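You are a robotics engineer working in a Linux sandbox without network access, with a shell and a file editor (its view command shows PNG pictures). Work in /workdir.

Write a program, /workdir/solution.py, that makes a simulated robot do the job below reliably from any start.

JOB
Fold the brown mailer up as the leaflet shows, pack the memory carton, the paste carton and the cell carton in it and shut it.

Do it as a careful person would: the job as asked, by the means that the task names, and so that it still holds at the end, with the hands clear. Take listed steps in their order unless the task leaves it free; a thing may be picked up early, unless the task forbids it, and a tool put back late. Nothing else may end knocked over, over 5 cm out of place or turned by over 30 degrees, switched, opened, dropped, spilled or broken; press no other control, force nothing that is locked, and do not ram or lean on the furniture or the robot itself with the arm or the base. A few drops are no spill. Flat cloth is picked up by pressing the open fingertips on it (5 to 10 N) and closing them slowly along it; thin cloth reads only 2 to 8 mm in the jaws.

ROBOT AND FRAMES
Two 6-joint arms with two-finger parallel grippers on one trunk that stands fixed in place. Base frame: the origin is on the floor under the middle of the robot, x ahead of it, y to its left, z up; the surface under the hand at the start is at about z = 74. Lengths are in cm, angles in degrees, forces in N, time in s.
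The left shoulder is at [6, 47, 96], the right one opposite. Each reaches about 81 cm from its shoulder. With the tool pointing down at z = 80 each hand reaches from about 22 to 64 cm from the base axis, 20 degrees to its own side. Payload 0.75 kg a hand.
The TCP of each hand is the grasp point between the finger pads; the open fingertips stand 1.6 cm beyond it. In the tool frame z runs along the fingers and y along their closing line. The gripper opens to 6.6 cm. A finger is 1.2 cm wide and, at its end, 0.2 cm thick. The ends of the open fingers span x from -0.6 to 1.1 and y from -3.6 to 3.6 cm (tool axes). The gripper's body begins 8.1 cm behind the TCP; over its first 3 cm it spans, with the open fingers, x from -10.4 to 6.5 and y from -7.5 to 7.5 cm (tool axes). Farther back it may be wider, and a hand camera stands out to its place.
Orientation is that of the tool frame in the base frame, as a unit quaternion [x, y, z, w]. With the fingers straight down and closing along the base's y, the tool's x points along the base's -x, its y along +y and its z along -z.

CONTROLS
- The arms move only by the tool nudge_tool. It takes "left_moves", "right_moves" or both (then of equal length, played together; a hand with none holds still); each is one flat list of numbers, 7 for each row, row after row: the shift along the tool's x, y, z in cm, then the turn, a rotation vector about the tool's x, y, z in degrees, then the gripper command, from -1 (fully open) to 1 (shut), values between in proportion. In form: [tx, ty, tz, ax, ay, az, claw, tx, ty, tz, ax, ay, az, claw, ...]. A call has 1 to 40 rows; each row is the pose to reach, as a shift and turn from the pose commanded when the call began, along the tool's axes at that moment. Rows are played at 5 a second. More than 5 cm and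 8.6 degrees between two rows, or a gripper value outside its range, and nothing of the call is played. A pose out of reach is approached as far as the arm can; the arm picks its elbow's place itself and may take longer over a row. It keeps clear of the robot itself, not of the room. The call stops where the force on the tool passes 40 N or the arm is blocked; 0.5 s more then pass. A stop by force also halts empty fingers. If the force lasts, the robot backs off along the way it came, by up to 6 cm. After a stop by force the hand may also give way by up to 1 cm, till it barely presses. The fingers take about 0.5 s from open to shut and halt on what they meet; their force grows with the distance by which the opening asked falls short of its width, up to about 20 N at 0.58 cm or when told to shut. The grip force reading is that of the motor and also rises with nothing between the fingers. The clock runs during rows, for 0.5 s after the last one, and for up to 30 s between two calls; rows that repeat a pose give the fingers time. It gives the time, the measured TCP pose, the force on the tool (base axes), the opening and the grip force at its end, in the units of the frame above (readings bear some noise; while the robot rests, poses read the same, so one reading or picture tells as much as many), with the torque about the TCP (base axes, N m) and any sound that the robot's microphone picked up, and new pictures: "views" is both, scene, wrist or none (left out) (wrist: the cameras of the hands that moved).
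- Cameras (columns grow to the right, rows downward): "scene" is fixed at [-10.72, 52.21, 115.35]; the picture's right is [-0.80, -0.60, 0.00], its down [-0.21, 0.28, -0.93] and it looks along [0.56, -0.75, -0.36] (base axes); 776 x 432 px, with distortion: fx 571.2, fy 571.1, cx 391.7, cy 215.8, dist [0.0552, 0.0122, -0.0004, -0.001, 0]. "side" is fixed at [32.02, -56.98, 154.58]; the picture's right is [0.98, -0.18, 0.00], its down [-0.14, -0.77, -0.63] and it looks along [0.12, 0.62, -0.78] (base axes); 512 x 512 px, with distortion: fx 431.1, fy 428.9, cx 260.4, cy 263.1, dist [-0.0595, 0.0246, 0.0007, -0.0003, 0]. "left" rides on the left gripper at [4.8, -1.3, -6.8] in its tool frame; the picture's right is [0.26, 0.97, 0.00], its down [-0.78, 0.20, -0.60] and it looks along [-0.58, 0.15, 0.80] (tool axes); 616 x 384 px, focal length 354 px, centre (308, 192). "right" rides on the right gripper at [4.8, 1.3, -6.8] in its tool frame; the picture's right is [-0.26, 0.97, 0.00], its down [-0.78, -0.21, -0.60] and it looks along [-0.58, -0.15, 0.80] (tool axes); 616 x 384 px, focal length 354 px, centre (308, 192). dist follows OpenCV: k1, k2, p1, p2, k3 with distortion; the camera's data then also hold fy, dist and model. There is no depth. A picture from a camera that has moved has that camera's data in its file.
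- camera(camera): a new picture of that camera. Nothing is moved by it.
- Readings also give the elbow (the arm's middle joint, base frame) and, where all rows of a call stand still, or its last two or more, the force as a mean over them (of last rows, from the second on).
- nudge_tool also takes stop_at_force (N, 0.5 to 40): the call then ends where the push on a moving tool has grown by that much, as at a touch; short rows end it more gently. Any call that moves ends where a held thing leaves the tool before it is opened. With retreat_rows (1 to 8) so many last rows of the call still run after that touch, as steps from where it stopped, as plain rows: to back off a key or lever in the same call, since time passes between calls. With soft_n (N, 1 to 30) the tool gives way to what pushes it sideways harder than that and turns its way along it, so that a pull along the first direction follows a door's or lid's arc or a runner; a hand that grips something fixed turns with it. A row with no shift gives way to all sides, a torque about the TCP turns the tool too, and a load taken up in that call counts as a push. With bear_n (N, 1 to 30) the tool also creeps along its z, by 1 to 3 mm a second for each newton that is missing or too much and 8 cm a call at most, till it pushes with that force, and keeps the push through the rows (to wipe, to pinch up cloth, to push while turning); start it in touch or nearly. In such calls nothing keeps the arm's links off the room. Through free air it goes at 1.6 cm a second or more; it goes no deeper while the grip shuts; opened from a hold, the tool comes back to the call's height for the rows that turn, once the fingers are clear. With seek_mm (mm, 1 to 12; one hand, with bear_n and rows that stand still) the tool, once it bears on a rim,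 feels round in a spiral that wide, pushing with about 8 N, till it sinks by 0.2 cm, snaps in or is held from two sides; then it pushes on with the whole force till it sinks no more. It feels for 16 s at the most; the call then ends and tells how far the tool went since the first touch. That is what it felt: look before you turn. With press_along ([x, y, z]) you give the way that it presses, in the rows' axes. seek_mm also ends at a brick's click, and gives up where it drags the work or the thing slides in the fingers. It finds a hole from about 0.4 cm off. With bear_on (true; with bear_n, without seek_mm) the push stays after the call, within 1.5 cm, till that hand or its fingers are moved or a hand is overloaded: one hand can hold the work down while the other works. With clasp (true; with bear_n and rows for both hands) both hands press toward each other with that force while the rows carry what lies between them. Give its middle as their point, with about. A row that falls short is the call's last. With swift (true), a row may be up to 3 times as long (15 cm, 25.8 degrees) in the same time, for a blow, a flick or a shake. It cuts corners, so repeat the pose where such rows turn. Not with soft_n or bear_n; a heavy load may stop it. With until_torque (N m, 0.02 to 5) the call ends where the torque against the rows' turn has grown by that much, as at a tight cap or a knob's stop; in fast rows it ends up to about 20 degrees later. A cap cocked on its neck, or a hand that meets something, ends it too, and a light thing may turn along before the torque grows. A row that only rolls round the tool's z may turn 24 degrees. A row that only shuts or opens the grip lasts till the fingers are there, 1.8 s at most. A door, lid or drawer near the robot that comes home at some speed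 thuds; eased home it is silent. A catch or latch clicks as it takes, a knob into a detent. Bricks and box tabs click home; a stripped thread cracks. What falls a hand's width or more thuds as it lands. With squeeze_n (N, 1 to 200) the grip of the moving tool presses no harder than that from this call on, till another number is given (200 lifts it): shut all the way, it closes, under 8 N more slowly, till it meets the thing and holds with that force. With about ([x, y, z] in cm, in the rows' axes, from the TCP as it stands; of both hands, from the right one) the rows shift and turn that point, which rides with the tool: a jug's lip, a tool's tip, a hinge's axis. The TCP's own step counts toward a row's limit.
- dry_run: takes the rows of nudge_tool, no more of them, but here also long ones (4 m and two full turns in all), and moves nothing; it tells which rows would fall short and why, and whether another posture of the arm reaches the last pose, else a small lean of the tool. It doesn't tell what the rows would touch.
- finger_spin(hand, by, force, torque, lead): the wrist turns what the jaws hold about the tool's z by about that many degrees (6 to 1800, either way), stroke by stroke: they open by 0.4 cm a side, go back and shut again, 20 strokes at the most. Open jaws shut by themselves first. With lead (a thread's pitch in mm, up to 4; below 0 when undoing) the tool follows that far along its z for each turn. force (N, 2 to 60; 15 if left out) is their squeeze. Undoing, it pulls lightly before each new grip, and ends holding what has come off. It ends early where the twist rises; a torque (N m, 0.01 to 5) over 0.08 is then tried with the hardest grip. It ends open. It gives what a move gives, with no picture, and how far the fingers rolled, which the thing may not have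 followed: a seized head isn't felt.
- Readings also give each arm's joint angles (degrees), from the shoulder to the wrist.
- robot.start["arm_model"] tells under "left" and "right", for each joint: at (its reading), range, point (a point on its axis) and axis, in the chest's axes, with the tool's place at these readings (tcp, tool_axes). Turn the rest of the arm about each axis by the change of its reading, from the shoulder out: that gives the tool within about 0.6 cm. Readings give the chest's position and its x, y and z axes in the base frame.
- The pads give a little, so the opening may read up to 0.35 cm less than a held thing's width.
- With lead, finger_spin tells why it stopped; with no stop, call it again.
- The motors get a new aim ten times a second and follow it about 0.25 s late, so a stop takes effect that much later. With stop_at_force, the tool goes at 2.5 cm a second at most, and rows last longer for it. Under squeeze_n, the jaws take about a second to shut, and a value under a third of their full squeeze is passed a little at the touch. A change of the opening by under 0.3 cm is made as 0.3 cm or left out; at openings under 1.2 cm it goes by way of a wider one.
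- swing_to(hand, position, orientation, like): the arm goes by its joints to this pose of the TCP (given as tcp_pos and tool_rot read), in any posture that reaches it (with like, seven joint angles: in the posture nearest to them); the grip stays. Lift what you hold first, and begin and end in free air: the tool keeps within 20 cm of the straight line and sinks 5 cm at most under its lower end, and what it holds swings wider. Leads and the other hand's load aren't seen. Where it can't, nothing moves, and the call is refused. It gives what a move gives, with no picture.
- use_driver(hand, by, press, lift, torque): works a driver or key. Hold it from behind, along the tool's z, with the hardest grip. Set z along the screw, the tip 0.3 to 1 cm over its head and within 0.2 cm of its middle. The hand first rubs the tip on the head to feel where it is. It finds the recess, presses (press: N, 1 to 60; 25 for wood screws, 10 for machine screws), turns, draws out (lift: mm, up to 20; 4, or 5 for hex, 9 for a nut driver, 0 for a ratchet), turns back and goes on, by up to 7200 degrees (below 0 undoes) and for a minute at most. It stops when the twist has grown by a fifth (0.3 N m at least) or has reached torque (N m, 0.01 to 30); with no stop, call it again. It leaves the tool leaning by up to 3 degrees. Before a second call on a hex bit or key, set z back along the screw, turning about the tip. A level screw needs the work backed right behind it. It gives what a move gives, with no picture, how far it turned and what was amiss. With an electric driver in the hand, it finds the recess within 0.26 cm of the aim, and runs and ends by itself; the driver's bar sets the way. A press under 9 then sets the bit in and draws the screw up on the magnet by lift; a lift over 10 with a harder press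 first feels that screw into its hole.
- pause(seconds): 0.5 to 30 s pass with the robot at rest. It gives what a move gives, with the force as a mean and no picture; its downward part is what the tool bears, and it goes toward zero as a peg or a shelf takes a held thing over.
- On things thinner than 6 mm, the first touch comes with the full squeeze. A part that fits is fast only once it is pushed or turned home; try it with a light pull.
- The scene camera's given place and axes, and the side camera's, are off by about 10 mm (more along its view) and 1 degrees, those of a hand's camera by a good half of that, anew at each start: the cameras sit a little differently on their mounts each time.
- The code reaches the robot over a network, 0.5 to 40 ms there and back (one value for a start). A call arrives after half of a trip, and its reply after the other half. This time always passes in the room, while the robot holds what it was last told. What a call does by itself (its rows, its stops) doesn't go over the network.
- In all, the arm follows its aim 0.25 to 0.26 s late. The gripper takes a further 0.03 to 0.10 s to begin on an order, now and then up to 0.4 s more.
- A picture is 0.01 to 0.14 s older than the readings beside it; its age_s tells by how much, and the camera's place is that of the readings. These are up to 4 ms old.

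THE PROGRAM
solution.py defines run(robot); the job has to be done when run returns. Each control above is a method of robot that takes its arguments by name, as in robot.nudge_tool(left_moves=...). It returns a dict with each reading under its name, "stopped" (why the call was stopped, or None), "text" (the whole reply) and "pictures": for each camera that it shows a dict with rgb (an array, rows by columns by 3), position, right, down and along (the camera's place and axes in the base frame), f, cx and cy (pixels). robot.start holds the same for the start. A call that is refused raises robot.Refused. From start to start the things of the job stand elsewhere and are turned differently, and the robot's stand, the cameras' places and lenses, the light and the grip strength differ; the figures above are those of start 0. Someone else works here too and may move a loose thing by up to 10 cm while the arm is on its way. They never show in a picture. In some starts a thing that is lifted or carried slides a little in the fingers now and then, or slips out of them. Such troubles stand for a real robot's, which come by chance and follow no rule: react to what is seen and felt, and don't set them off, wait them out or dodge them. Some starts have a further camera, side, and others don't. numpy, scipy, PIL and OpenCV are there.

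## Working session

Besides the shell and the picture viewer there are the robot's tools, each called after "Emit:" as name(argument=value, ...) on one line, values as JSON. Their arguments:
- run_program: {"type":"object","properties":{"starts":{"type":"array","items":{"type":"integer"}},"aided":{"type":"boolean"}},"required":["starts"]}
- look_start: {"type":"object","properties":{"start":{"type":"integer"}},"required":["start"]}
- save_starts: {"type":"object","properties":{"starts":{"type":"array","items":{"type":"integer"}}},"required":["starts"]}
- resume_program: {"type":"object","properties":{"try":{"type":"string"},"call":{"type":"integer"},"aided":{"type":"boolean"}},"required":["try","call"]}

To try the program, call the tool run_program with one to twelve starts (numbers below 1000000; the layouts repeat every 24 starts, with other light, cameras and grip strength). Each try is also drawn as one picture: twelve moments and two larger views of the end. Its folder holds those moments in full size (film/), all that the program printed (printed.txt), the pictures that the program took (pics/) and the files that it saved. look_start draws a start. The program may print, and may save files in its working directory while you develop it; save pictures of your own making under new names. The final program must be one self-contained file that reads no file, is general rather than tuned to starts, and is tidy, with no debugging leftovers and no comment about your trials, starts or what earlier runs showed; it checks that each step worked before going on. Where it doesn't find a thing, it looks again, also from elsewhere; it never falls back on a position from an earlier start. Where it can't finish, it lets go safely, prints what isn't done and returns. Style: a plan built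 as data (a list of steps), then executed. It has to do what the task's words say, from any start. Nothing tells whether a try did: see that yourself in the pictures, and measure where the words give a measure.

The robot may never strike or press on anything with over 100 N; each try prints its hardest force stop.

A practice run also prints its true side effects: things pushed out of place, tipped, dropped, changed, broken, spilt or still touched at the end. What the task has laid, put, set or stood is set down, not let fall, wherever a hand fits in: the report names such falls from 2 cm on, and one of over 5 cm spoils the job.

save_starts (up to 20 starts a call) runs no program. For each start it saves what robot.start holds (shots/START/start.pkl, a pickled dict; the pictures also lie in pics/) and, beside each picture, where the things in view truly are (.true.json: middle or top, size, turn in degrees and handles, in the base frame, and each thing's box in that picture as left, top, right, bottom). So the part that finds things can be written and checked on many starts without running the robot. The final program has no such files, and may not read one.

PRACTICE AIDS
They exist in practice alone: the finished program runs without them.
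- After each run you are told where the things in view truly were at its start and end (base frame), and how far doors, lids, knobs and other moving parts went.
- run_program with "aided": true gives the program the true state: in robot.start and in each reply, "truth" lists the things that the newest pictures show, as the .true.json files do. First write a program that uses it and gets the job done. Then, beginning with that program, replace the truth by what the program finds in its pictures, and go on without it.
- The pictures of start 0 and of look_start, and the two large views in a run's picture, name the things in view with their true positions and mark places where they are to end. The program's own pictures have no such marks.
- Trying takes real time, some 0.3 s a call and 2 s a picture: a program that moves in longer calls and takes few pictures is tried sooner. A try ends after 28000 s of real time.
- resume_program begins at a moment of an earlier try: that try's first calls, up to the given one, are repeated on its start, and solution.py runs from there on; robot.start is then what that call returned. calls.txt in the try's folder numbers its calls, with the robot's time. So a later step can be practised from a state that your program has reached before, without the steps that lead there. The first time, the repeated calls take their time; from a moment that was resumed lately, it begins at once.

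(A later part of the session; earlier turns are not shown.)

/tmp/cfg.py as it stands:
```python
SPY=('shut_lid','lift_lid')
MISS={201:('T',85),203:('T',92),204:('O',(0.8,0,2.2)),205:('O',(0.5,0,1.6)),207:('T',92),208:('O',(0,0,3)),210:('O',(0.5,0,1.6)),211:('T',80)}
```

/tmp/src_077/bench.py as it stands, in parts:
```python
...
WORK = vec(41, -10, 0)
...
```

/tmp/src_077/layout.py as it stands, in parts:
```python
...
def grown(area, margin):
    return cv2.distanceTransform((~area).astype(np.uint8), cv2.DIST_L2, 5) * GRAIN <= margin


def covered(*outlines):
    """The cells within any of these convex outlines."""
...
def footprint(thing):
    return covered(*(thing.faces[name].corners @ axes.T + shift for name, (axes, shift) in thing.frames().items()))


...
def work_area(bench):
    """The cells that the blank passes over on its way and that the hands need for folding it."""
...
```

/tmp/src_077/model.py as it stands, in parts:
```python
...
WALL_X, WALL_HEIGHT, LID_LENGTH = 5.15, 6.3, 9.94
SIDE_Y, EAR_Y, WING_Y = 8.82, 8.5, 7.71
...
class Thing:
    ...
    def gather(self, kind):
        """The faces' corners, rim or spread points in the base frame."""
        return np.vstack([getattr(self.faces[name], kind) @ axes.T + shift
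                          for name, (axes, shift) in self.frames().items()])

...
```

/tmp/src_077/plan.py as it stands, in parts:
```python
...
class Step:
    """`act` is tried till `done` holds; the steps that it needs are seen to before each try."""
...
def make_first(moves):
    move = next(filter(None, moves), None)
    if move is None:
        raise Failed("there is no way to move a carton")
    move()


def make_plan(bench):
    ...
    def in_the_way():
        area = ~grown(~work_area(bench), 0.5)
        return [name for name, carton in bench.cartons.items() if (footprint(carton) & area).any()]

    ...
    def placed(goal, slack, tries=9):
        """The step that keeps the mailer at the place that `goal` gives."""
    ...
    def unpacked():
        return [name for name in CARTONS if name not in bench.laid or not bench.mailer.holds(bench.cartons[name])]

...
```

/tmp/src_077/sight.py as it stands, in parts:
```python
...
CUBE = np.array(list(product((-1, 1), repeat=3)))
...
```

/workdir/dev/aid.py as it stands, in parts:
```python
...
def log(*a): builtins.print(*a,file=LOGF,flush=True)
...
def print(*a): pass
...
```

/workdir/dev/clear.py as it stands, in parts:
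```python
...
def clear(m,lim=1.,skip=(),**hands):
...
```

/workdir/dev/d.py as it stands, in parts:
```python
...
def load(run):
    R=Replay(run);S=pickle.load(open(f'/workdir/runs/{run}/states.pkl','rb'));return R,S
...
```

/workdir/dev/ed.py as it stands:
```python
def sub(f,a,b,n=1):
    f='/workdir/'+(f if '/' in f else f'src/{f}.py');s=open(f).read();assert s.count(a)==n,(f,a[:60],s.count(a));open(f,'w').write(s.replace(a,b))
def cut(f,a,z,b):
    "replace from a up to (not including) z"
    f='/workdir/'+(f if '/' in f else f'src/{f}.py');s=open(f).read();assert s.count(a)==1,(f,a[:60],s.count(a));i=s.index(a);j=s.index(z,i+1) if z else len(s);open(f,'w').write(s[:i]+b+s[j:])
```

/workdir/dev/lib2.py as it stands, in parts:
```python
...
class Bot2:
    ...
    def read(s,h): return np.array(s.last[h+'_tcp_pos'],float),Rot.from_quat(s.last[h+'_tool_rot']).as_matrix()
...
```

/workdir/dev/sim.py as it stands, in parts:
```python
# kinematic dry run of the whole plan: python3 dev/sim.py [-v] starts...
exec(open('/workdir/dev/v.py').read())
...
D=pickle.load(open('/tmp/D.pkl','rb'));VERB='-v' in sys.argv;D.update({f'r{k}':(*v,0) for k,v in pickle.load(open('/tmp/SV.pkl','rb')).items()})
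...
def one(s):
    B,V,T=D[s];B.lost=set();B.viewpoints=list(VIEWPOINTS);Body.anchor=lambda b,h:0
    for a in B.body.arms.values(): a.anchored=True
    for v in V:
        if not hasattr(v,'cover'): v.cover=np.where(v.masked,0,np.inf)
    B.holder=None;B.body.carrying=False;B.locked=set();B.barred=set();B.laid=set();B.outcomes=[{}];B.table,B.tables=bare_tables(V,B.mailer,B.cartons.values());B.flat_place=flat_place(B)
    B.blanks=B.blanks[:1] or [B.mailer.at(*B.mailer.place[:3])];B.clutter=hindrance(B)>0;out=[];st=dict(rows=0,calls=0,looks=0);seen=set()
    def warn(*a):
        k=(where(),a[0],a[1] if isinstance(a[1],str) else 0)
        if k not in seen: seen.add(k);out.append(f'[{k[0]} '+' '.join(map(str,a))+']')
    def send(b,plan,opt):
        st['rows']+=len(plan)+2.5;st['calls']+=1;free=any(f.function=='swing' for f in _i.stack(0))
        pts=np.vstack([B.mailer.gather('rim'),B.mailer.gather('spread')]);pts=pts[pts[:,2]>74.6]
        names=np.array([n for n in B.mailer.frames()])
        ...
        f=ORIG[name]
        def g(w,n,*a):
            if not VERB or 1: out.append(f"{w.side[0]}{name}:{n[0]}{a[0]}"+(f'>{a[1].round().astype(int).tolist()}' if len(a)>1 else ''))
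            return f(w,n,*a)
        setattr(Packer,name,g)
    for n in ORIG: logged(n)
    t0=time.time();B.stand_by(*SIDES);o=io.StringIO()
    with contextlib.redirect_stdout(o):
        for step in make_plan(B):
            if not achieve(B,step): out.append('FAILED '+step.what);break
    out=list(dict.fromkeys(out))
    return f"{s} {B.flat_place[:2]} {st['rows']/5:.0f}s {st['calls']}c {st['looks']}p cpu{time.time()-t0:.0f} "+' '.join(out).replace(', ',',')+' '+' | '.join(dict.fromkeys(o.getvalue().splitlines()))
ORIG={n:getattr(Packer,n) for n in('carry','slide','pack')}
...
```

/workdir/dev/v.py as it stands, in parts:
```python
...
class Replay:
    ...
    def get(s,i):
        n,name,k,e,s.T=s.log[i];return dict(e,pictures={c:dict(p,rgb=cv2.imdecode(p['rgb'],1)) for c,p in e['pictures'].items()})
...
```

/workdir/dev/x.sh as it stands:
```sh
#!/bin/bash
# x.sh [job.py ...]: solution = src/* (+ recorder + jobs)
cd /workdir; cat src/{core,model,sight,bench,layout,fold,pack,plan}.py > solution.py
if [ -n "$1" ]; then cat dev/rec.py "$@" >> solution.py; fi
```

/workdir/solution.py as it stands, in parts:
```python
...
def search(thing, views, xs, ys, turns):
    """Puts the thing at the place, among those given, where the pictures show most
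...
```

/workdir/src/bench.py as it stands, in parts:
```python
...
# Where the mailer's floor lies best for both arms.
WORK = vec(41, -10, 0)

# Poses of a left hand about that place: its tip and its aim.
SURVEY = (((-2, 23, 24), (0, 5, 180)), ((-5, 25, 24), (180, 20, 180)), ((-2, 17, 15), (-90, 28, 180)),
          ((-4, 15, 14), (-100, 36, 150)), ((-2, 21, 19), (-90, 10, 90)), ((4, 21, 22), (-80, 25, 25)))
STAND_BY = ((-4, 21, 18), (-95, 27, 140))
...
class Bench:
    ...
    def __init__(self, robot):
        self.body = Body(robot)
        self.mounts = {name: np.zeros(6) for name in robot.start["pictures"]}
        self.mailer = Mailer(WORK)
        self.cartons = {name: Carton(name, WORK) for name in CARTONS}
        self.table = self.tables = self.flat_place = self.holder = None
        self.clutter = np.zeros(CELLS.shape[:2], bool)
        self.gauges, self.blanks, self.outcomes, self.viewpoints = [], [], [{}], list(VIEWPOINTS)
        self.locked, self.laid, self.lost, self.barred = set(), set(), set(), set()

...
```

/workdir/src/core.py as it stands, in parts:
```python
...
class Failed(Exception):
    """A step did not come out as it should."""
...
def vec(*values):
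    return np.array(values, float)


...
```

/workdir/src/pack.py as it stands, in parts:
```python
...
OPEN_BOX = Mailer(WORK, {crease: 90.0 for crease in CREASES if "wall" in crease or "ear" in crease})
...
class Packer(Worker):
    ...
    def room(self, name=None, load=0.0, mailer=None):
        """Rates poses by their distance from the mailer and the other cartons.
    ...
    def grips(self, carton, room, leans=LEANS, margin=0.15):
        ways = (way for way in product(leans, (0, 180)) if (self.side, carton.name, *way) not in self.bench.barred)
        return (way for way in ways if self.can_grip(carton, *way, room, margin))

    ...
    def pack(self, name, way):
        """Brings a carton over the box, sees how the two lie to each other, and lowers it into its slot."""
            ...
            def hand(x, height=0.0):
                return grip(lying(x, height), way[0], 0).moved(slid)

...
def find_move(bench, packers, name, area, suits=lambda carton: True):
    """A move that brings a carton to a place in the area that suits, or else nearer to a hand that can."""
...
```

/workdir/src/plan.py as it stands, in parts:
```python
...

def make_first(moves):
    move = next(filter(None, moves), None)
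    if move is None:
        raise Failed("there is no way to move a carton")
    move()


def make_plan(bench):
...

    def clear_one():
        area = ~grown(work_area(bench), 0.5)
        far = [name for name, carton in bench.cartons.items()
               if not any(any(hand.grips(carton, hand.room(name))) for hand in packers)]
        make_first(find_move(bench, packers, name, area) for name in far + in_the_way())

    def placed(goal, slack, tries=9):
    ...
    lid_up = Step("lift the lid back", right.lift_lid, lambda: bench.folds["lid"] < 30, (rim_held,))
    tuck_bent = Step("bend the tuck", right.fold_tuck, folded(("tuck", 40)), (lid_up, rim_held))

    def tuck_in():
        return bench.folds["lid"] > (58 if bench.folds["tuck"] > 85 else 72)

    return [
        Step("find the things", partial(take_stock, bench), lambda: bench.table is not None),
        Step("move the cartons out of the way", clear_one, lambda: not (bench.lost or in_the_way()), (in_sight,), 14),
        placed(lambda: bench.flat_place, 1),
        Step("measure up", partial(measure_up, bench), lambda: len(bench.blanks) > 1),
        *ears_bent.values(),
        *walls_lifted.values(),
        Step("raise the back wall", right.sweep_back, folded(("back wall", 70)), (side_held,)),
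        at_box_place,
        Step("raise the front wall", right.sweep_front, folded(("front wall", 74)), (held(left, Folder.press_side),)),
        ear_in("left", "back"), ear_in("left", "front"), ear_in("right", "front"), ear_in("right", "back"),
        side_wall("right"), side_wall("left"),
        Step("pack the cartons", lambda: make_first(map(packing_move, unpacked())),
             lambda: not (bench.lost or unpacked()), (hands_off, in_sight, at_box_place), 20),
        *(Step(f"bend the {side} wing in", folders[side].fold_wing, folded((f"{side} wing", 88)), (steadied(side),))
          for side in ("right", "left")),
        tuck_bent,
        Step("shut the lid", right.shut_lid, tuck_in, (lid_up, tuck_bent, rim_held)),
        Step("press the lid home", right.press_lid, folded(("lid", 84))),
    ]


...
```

```bash
cd /workdir && cat > /tmp/e2.py <<'EOF'
exec(open('/workdir/dev/ed.py').read())
sub('bench','''WORK = vec(41, -10, 0)
''','''WORK = vec(41, -10, 0)

# Where else the box can be packed, if it stands in the way of fetching a carton.
SPARE_PLACES = (vec(41, -18, 0), vec(41, -24, 0), vec(41, -5, 0))
''')
sub('bench','''        self.table = self.tables = self.flat_place = self.holder = None
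''','''        self.table = self.tables = self.flat_place = self.holder = None
        self.packing_place, self.spare_places = WORK, list(SPARE_PLACES)
''')
s=open('/workdir/src/pack.py').read()
open('/workdir/src/pack.py','w').write(s+'''

def make_way(bench):
    """Takes the next place for packing to which the box can be drawn without touching a carton."""
    cartons = covered(*(carton.gather("corners") for carton in bench.cartons.values()))
    cartons &= ~grown(footprint(bench.mailer), 1)
    while bench.spare_places:
        way = bench.mailer.place[:3], bench.spare_places.pop(0)
        if not (covered(np.vstack([place + CUBE * (WALL_X + 2, SIDE_Y + 1.5, 0) for place in way])) & cartons).any():
            bench.packing_place = way[1]
            bench.barred.clear()
            return
    raise Failed("there is no way to fetch a carton")
''')
sub('plan','''def make_first(moves):
    move = next(filter(None, moves), None)
''','''def make_first(moves, otherwise=None):
    move = next(filter(None, moves), otherwise)
''')
sub('plan','''    def clear_one():
        area = ~grown(work_area(bench), 0.5)
        far = [name for name, carton in bench.cartons.items()
               if not any(any(hand.grips(carton, hand.room(name))) for hand in packers)]
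        make_first(find_move(bench, packers, name, area) for name in far + in_the_way())
''','''    def at_hand(room, margin, carton):
        return any(any(hand.grips(carton, room, margin=margin)) for hand in packers)

    def clear_one():
        """Moves a carton aside; if possible to where the open box will leave room to grip it."""
        area = ~grown(work_area(bench), 0.5)
        names = [name for name, carton in bench.cartons.items() if not at_hand(packer.room(name), 0.15, carton)]
        names += in_the_way()
        make_first(find_move(bench, packers, name, area, partial(at_hand, packer.room(name, mailer=mailer), margin))
                   for mailer, margin in ((OPEN_BOX, 0.7), (bench.mailer, 0.15)) for name in names)
''')
sub('plan','''(in_sight,), 14),''','''(in_sight,), 18),''')
sub('plan','''        Step("pack the cartons", lambda: make_first(map(packing_move, unpacked())),
             lambda: not (bench.lost or unpacked()), (hands_off, in_sight, at_box_place), 20),
''','''        Step("pack the cartons", lambda: make_first(map(packing_move, unpacked()), partial(make_way, bench)),
             lambda: not (bench.lost or unpacked()),
             (hands_off, in_sight, placed(lambda: bench.packing_place, 1.2, 4)), 20),
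''')
sub('dev/sim.py','''B.holder=None;''','''B.packing_place,B.spare_places=WORK,list(SPARE_PLACES);B.holder=None;''')
sub('dev/sim.py','''        for step in make_plan(B):
''','''        for step in make_plan(B):
            if step.what=='pack the cartons' and os.environ.get('PUT'):
                for n,p in eval(os.environ['PUT']).items(): B.cartons[n].place[:3]=p
''')
EOF
python3 /tmp/e2.py && (export OMP_NUM_THREADS=1; time python3 dev/sim.py r107 21 2>&1 | tail -5; python3 -c "
import pickle
exec(open('/workdir/dev/v.py').read())
print(list(pickle.load(open('/tmp/D.pkl','rb'))))")
```

```text
r107 [ 40. -10.] 819s 320c 201p cpu32 rcarry:m(15,0)>[29,-44,180] lcarry:p(15,180)>[26,3,63] lcarry:c(45,0)>[62,6,318] rpack:m(15,0) rpack:p(12,180) lcarry:c(35,0)>[36,6,358] [make_first/carry/leave ease left -0.03] rpack:c(15,0) 
21 [ 36. -11.] 873s 338c 209p cpu33 rslide:c30>[59,-10,78] rcarry:m(15,180)>[26,-48,-74] lcarry:p(35,180)>[58,4,122] rcarry:c(25,0)>[60,-44,58] rpack:m(15,180) lcarry:p(25,180)>[36,6,182] rpack:p(15,180) rpack:c(15,0) 
['r0', 'r21', 'r3', 'r15', 0, 1, 2, 3, 4, 5, 6, 7, 8, 9, 10, 11, 12, 13, 14, 15, 16, 17, 18, 19, 20, 21, 22, 23]
real	0m36.357s
user	1m3.888s
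sys	0m4.465s
```

```bash
cd /workdir && export OMP_NUM_THREADS=1; (PUT="{'cell':(62.4,7.2,90)}" python3 dev/sim.py -v r107 & PUT="{'cell':(62.4,7.2,30)}" python3 dev/sim.py -v r107; wait) 2>&1 | tail; (PUT="{'memory':(44,-22.5,0)}" python3 dev/sim.py -v r107 & PUT="{'paste':(50,-6,60)}" python3 dev/sim.py -v r107; wait) 2>&1 | tail
```

```text
r107 [ 40. -10.] 857s 343c 215p cpu55 rcarry:m(15,0)>[29,-44,180] lcarry:p(15,180)>[26,3,63] lcarry:c(45,0)>[62,6,318] rpack:m(15,0) rpack:p(12,180) lslide:c30>[48,3,90] lcarry:c(15,180)>[42,4,30] rpack:c(15,0) [shut_lid/release/let_go/loosen ARMS 2.2] [shut_lid/push_lid/view_profile near right 0.2] 
r107 [ 40. -10.] 850s 336c 219p cpu61 rcarry:m(15,0)>[29,-44,180] lcarry:p(15,180)>[26,3,63] lcarry:c(45,0)>[62,6,318] rpack:m(15,0) rpack:p(12,180) lslide:c30>[44,3,30] rpack:c(15,0) [shut_lid/release/let_go/loosen ARMS 2.2] [shut_lid/push_lid/view_profile near right 0.2] 
r107 [ 40. -10.] 663s 292c 224p cpu139 rcarry:m(15,0)>[29,-44,180] lcarry:p(15,180)>[26,3,63] lcarry:c(45,0)>[62,6,318] rpack:m(15,0) lcarry:c(35,0)>[36,6,358] [make_first/carry/leave ease left -0.03] rpack:c(15,0) FAILED pack the cartons Trouble with 'pack the cartons': there is no way to fetch a carton.
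r107 [ 40. -10.] 662s 292c 224p cpu154 rcarry:m(15,0)>[29,-44,180] lcarry:p(15,180)>[26,3,63] lcarry:c(45,0)>[62,6,318] rpack:p(12,180) lcarry:c(35,0)>[36,6,358] [make_first/carry/leave ease left -0.03] rpack:c(15,0) FAILED pack the cartons Trouble with 'pack the cartons': there is no way to fetch a carton.
```

```bash
cd /workdir && export OMP_NUM_THREADS=1; python3 - <<'EOF'
exec(open('/workdir/dev/ed.py').read())
sub('pack','(WALL_X + 2, SIDE_Y + 1.5, 0)','(WALL_X, SIDE_Y + 0.5, 0)')
EOF
(PUT="{'memory':(44,-22.5,0)}" python3 dev/sim.py -v r107 & PUT="{'paste':(50,-6,60)}" python3 dev/sim.py -v r107; wait) 2>&1 | tail;  (PUT="{'cell':(51,-12,20)}" python3 dev/sim.py -v r107 & PUT="{'paste':(44,3,10)}" python3 dev/sim.py -v r107; wait) 2>&1 | tail
```

```text
r107 [ 40. -10.] 845s 336c 213p cpu106 rcarry:m(15,0)>[29,-44,180] lcarry:p(15,180)>[26,3,63] lcarry:c(45,0)>[62,6,318] rpack:p(12,180) lcarry:c(35,0)>[36,6,358] [make_first/carry/leave ease left -0.03] rpack:c(15,0) rpack:m(15,0) [shut_lid/release/let_go/loosen ARMS 2.2] [shut_lid/push_lid/view_profile near right 0.2] 
r107 [ 40. -10.] 911s 367c 223p cpu109 rcarry:m(15,0)>[29,-44,180] lcarry:p(15,180)>[26,3,63] lcarry:c(45,0)>[62,6,318] rpack:m(15,0) lcarry:c(35,0)>[36,6,358] [make_first/carry/leave ease left -0.03] rpack:c(15,0) lslide:p30>[44,2,60] lcarry:p(15,180)>[44,2,80] rpack:p(15,0) [shut_lid/release/let_go/loosen ARMS 2.2] [shut_lid/push_lid/view_profile near right 0.2] 
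r107 [ 40. -10.] 831s 331c 203p cpu68 rcarry:m(15,0)>[29,-44,180] lcarry:p(15,180)>[26,3,63] lcarry:c(45,0)>[62,6,318] rpack:m(15,0) lslide:p30>[38,6,10] rpack:p(15,0) lcarry:c(35,0)>[36,6,358] [make_first/carry/leave ease left -0.03] rpack:c(15,0) [<genexpr>/pinch_wall/approach near right 0.7] [shut_lid/release/let_go/loosen ARMS 2.2] [shut_lid/push_lid/view_profile near right 0.2] 
r107 [ 40. -10.] 674s 293c 232p cpu142 rcarry:m(15,0)>[29,-44,180] lcarry:p(15,180)>[26,3,63] lcarry:c(45,0)>[62,6,318] rpack:m(15,0) rpack:p(12,180) FAILED pack the cartons Trouble with 'pack the cartons': there is no way to fetch a carton.
```

```bash
cd /workdir && export OMP_NUM_THREADS=1; python3 - <<'EOF'
exec(open('/workdir/dev/ed.py').read())
sub('bench','(vec(41, -18, 0), vec(41, -24, 0), vec(41, -5, 0))','(vec(41, -18, 0), vec(41, -24, 0), vec(36, -10, 0), vec(41, -5, 0))')
EOF
(PUT="{'cell':(51,-12,20)}" python3 dev/sim.py -v r107 & PUT="{'memory':(52,-15,100)}" python3 dev/sim.py -v r107; wait) 2>&1 | tail;  (PUT="{'cell':(52,-3,150)}" python3 dev/sim.py -v r107 & PUT="{'paste':(33,-10,90)}" python3 dev/sim.py -v r107; wait) 2>&1 | tail
```

```text
r107 [ 40. -10.] 881s 352c 225p cpu81 rcarry:m(15,0)>[29,-44,180] lcarry:p(15,180)>[26,3,63] lcarry:c(45,0)>[62,6,318] rpack:m(15,0) rpack:p(12,180) rcarry:c(0,180)>[52,-14,60] rpack:c(12,0) [shut_lid/release/let_go/loosen ARMS 2.2] [shut_lid/push_lid/view_profile near right 0.2] 
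r107 [ 40. -10.] 883s 350c 225p cpu90 rcarry:m(15,0)>[29,-44,180] lcarry:p(15,180)>[26,3,63] lcarry:c(45,0)>[62,6,318] rpack:p(12,180) lcarry:c(35,0)>[36,6,358] [make_first/carry/leave ease left -0.03] rpack:c(15,0) rpack:m(15,0) [shut_lid/release/let_go/loosen ARMS 2.2] [shut_lid/push_lid/view_profile near right 0.2] 
r107 [ 40. -10.] 867s 345c 215p cpu79 rcarry:m(15,0)>[29,-44,180] lcarry:p(15,180)>[26,3,63] lcarry:c(45,0)>[62,6,318] rpack:m(15,0) lcarry:c(35,0)>[36,6,358] [make_first/carry/leave ease left -0.03] rpack:c(15,0) lslide:p30>[29,-10,90] rpack:p(15,0) [shut_lid/release/let_go/loosen ARMS 2.2] [shut_lid/push_lid/view_profile near right 0.2] 
r107 [ 40. -10.] 860s 345c 215p cpu80 rcarry:m(15,0)>[29,-44,180] lcarry:p(15,180)>[26,3,63] lcarry:c(45,0)>[62,6,318] rpack:m(15,0) rpack:p(12,180) lslide:c40>[52,0,150] lcarry:c(35,180)>[44,2,190] rpack:c(18,180) [shut_lid/release/let_go/loosen ARMS 2.2] [shut_lid/push_lid/view_profile near right 0.2] 
```

```bash
cd /workdir && cat dev/miss.py dev/rec.py; cat /tmp/u.py
```

```text
# ---- dev: spoil the first try at the lid, keyed on the run folder (after aid.py)
START=int(re.search(r'start(\d+)',os.getcwd())[1]) if 'start' in os.getcwd() else -1
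if START in MISS:
    _shut=Folder.shut_lid;_ot=on_tuck;_move=Folder.move;_ol=Folder.on_lid
    def shut_lid(f):
        global on_tuck
        kind=MISS.pop(START,None)
        if not kind: return _shut(f)
        log('  INJECTED MISS',kind)
        if kind[0]=='T': on_tuck=lambda lid,tuck,*a:_ot(lid,min(tuck,kind[1]),*a)
        else:
            calls=[0]
            def move(*poses,**k):
                calls[0]+=1
                if 3<=calls[0]<=4: poses=[p.moved(vec(*kind[1])) for p in poses]
                _move(f,*poses,**k)
            f.move=move
        try: _shut(f)
        finally: on_tuck=_ot;f.__dict__.pop('move',None)
    Folder.shut_lid=shut_lid

# ---- dev recorder
import pickle,time,sys,os
np.set_printoptions(precision=2,suppress=True,linewidth=200)
class Rec:
    def __init__(s,robot):
        s.robot=robot;s.Refused=robot.Refused;s.start=robot.start;s.log=[];s.T={};s.n=0;s.keep('start',{},robot.start)
    def keep(s,name,k,r):
        for t in r.get('truth',[]): s.T[t['name'].replace('brown mailer ','')]=t
        e={a:b for a,b in r.items() if a not in('pictures','arm_model')}
        e['pictures']={c:dict(p,rgb=cv2.imencode('.png',p['rgb'])[1]) for c,p in r.get('pictures',{}).items()}
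        s.log.append((s.n,name,k,e,dict(s.T)));s.last=r
    def __getattr__(s,name):
        if name.startswith('__'): raise AttributeError(name)
        def call(**k):
            r=getattr(s.robot,name)(**k);s.n+=1;s.keep(name,k,r);return r
        return call
    def save(s): pickle.dump(s.log,open('rec.pkl','wb'))
import ast,re,collections
s=open('/workdir/solution.py').read();t=ast.parse(s)
names=collections.Counter(re.findall(r'[A-Za-z_]\w*',s))
for n in ast.walk(t):
    if isinstance(n,(ast.FunctionDef,ast.ClassDef)) and names[n.name]<2: print('unused def',n.name)
    if isinstance(n,ast.Name) and isinstance(n.ctx,ast.Store) and names[n.id]<2: print('unused name',n.id)
    if isinstance(n,ast.Attribute) and isinstance(n.ctx,ast.Store) and names[n.attr]<2: print('unused attr',n.attr)
    if isinstance(n,ast.alias) and names[n.asname or n.name]<2: print('unused import',n.name)
    if isinstance(n,ast.FunctionDef):
        body=' '.join(ast.unparse(b) for b in n.body)
        for a in n.args.args:
            if a.arg!='self' and not re.search(r'\b'+a.arg+r'\b',body): print('unused arg',n.name,a.arg)
for i,l in enumerate(s.split('\n')):
    if len(l)>120: print(i+1,len(l))
print(len(s.split('\n')))
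```

```bash
cd /workdir && cat > dev/spare.py <<'EOF'

# ---- dev: pack at a spare place, keyed on the run folder (after aid.py)
START=int(re.search(r'start(\d+)',os.getcwd())[1]) if 'start' in os.getcwd() else -1
_mp=make_plan;_mw=make_way
def make_way(B):
    log('  make_way',{n:c.place.round(1).tolist() for n,c in B.cartons.items()},B.mailer.place.round(1),B.barred);_mw(B);log('  ->',B.packing_place)
def make_plan(B):
    plan=_mp(B)
    if START in SPARE:
        i=[s.what for s in plan].index('pack the cartons');flag=[]
        def act():
            flag.append(1);B.spare_places=B.spare_places[SPARE[START]:]
            with suppress(Failed): make_way(B)
            B.spare_places=list(SPARE_PLACES)
        plan.insert(i,Step('inject',act,lambda:bool(flag)))
    return plan
EOF
echo "SPARE={240:0,245:1,250:2,255:3,251:1,261:0}" > /tmp/cfg.py && dev/x.sh /tmp/cfg.py dev/aid.py dev/spare.py && python3 -c "import ast;ast.parse(open('solution.py').read())"
```

```text
(no output)
```

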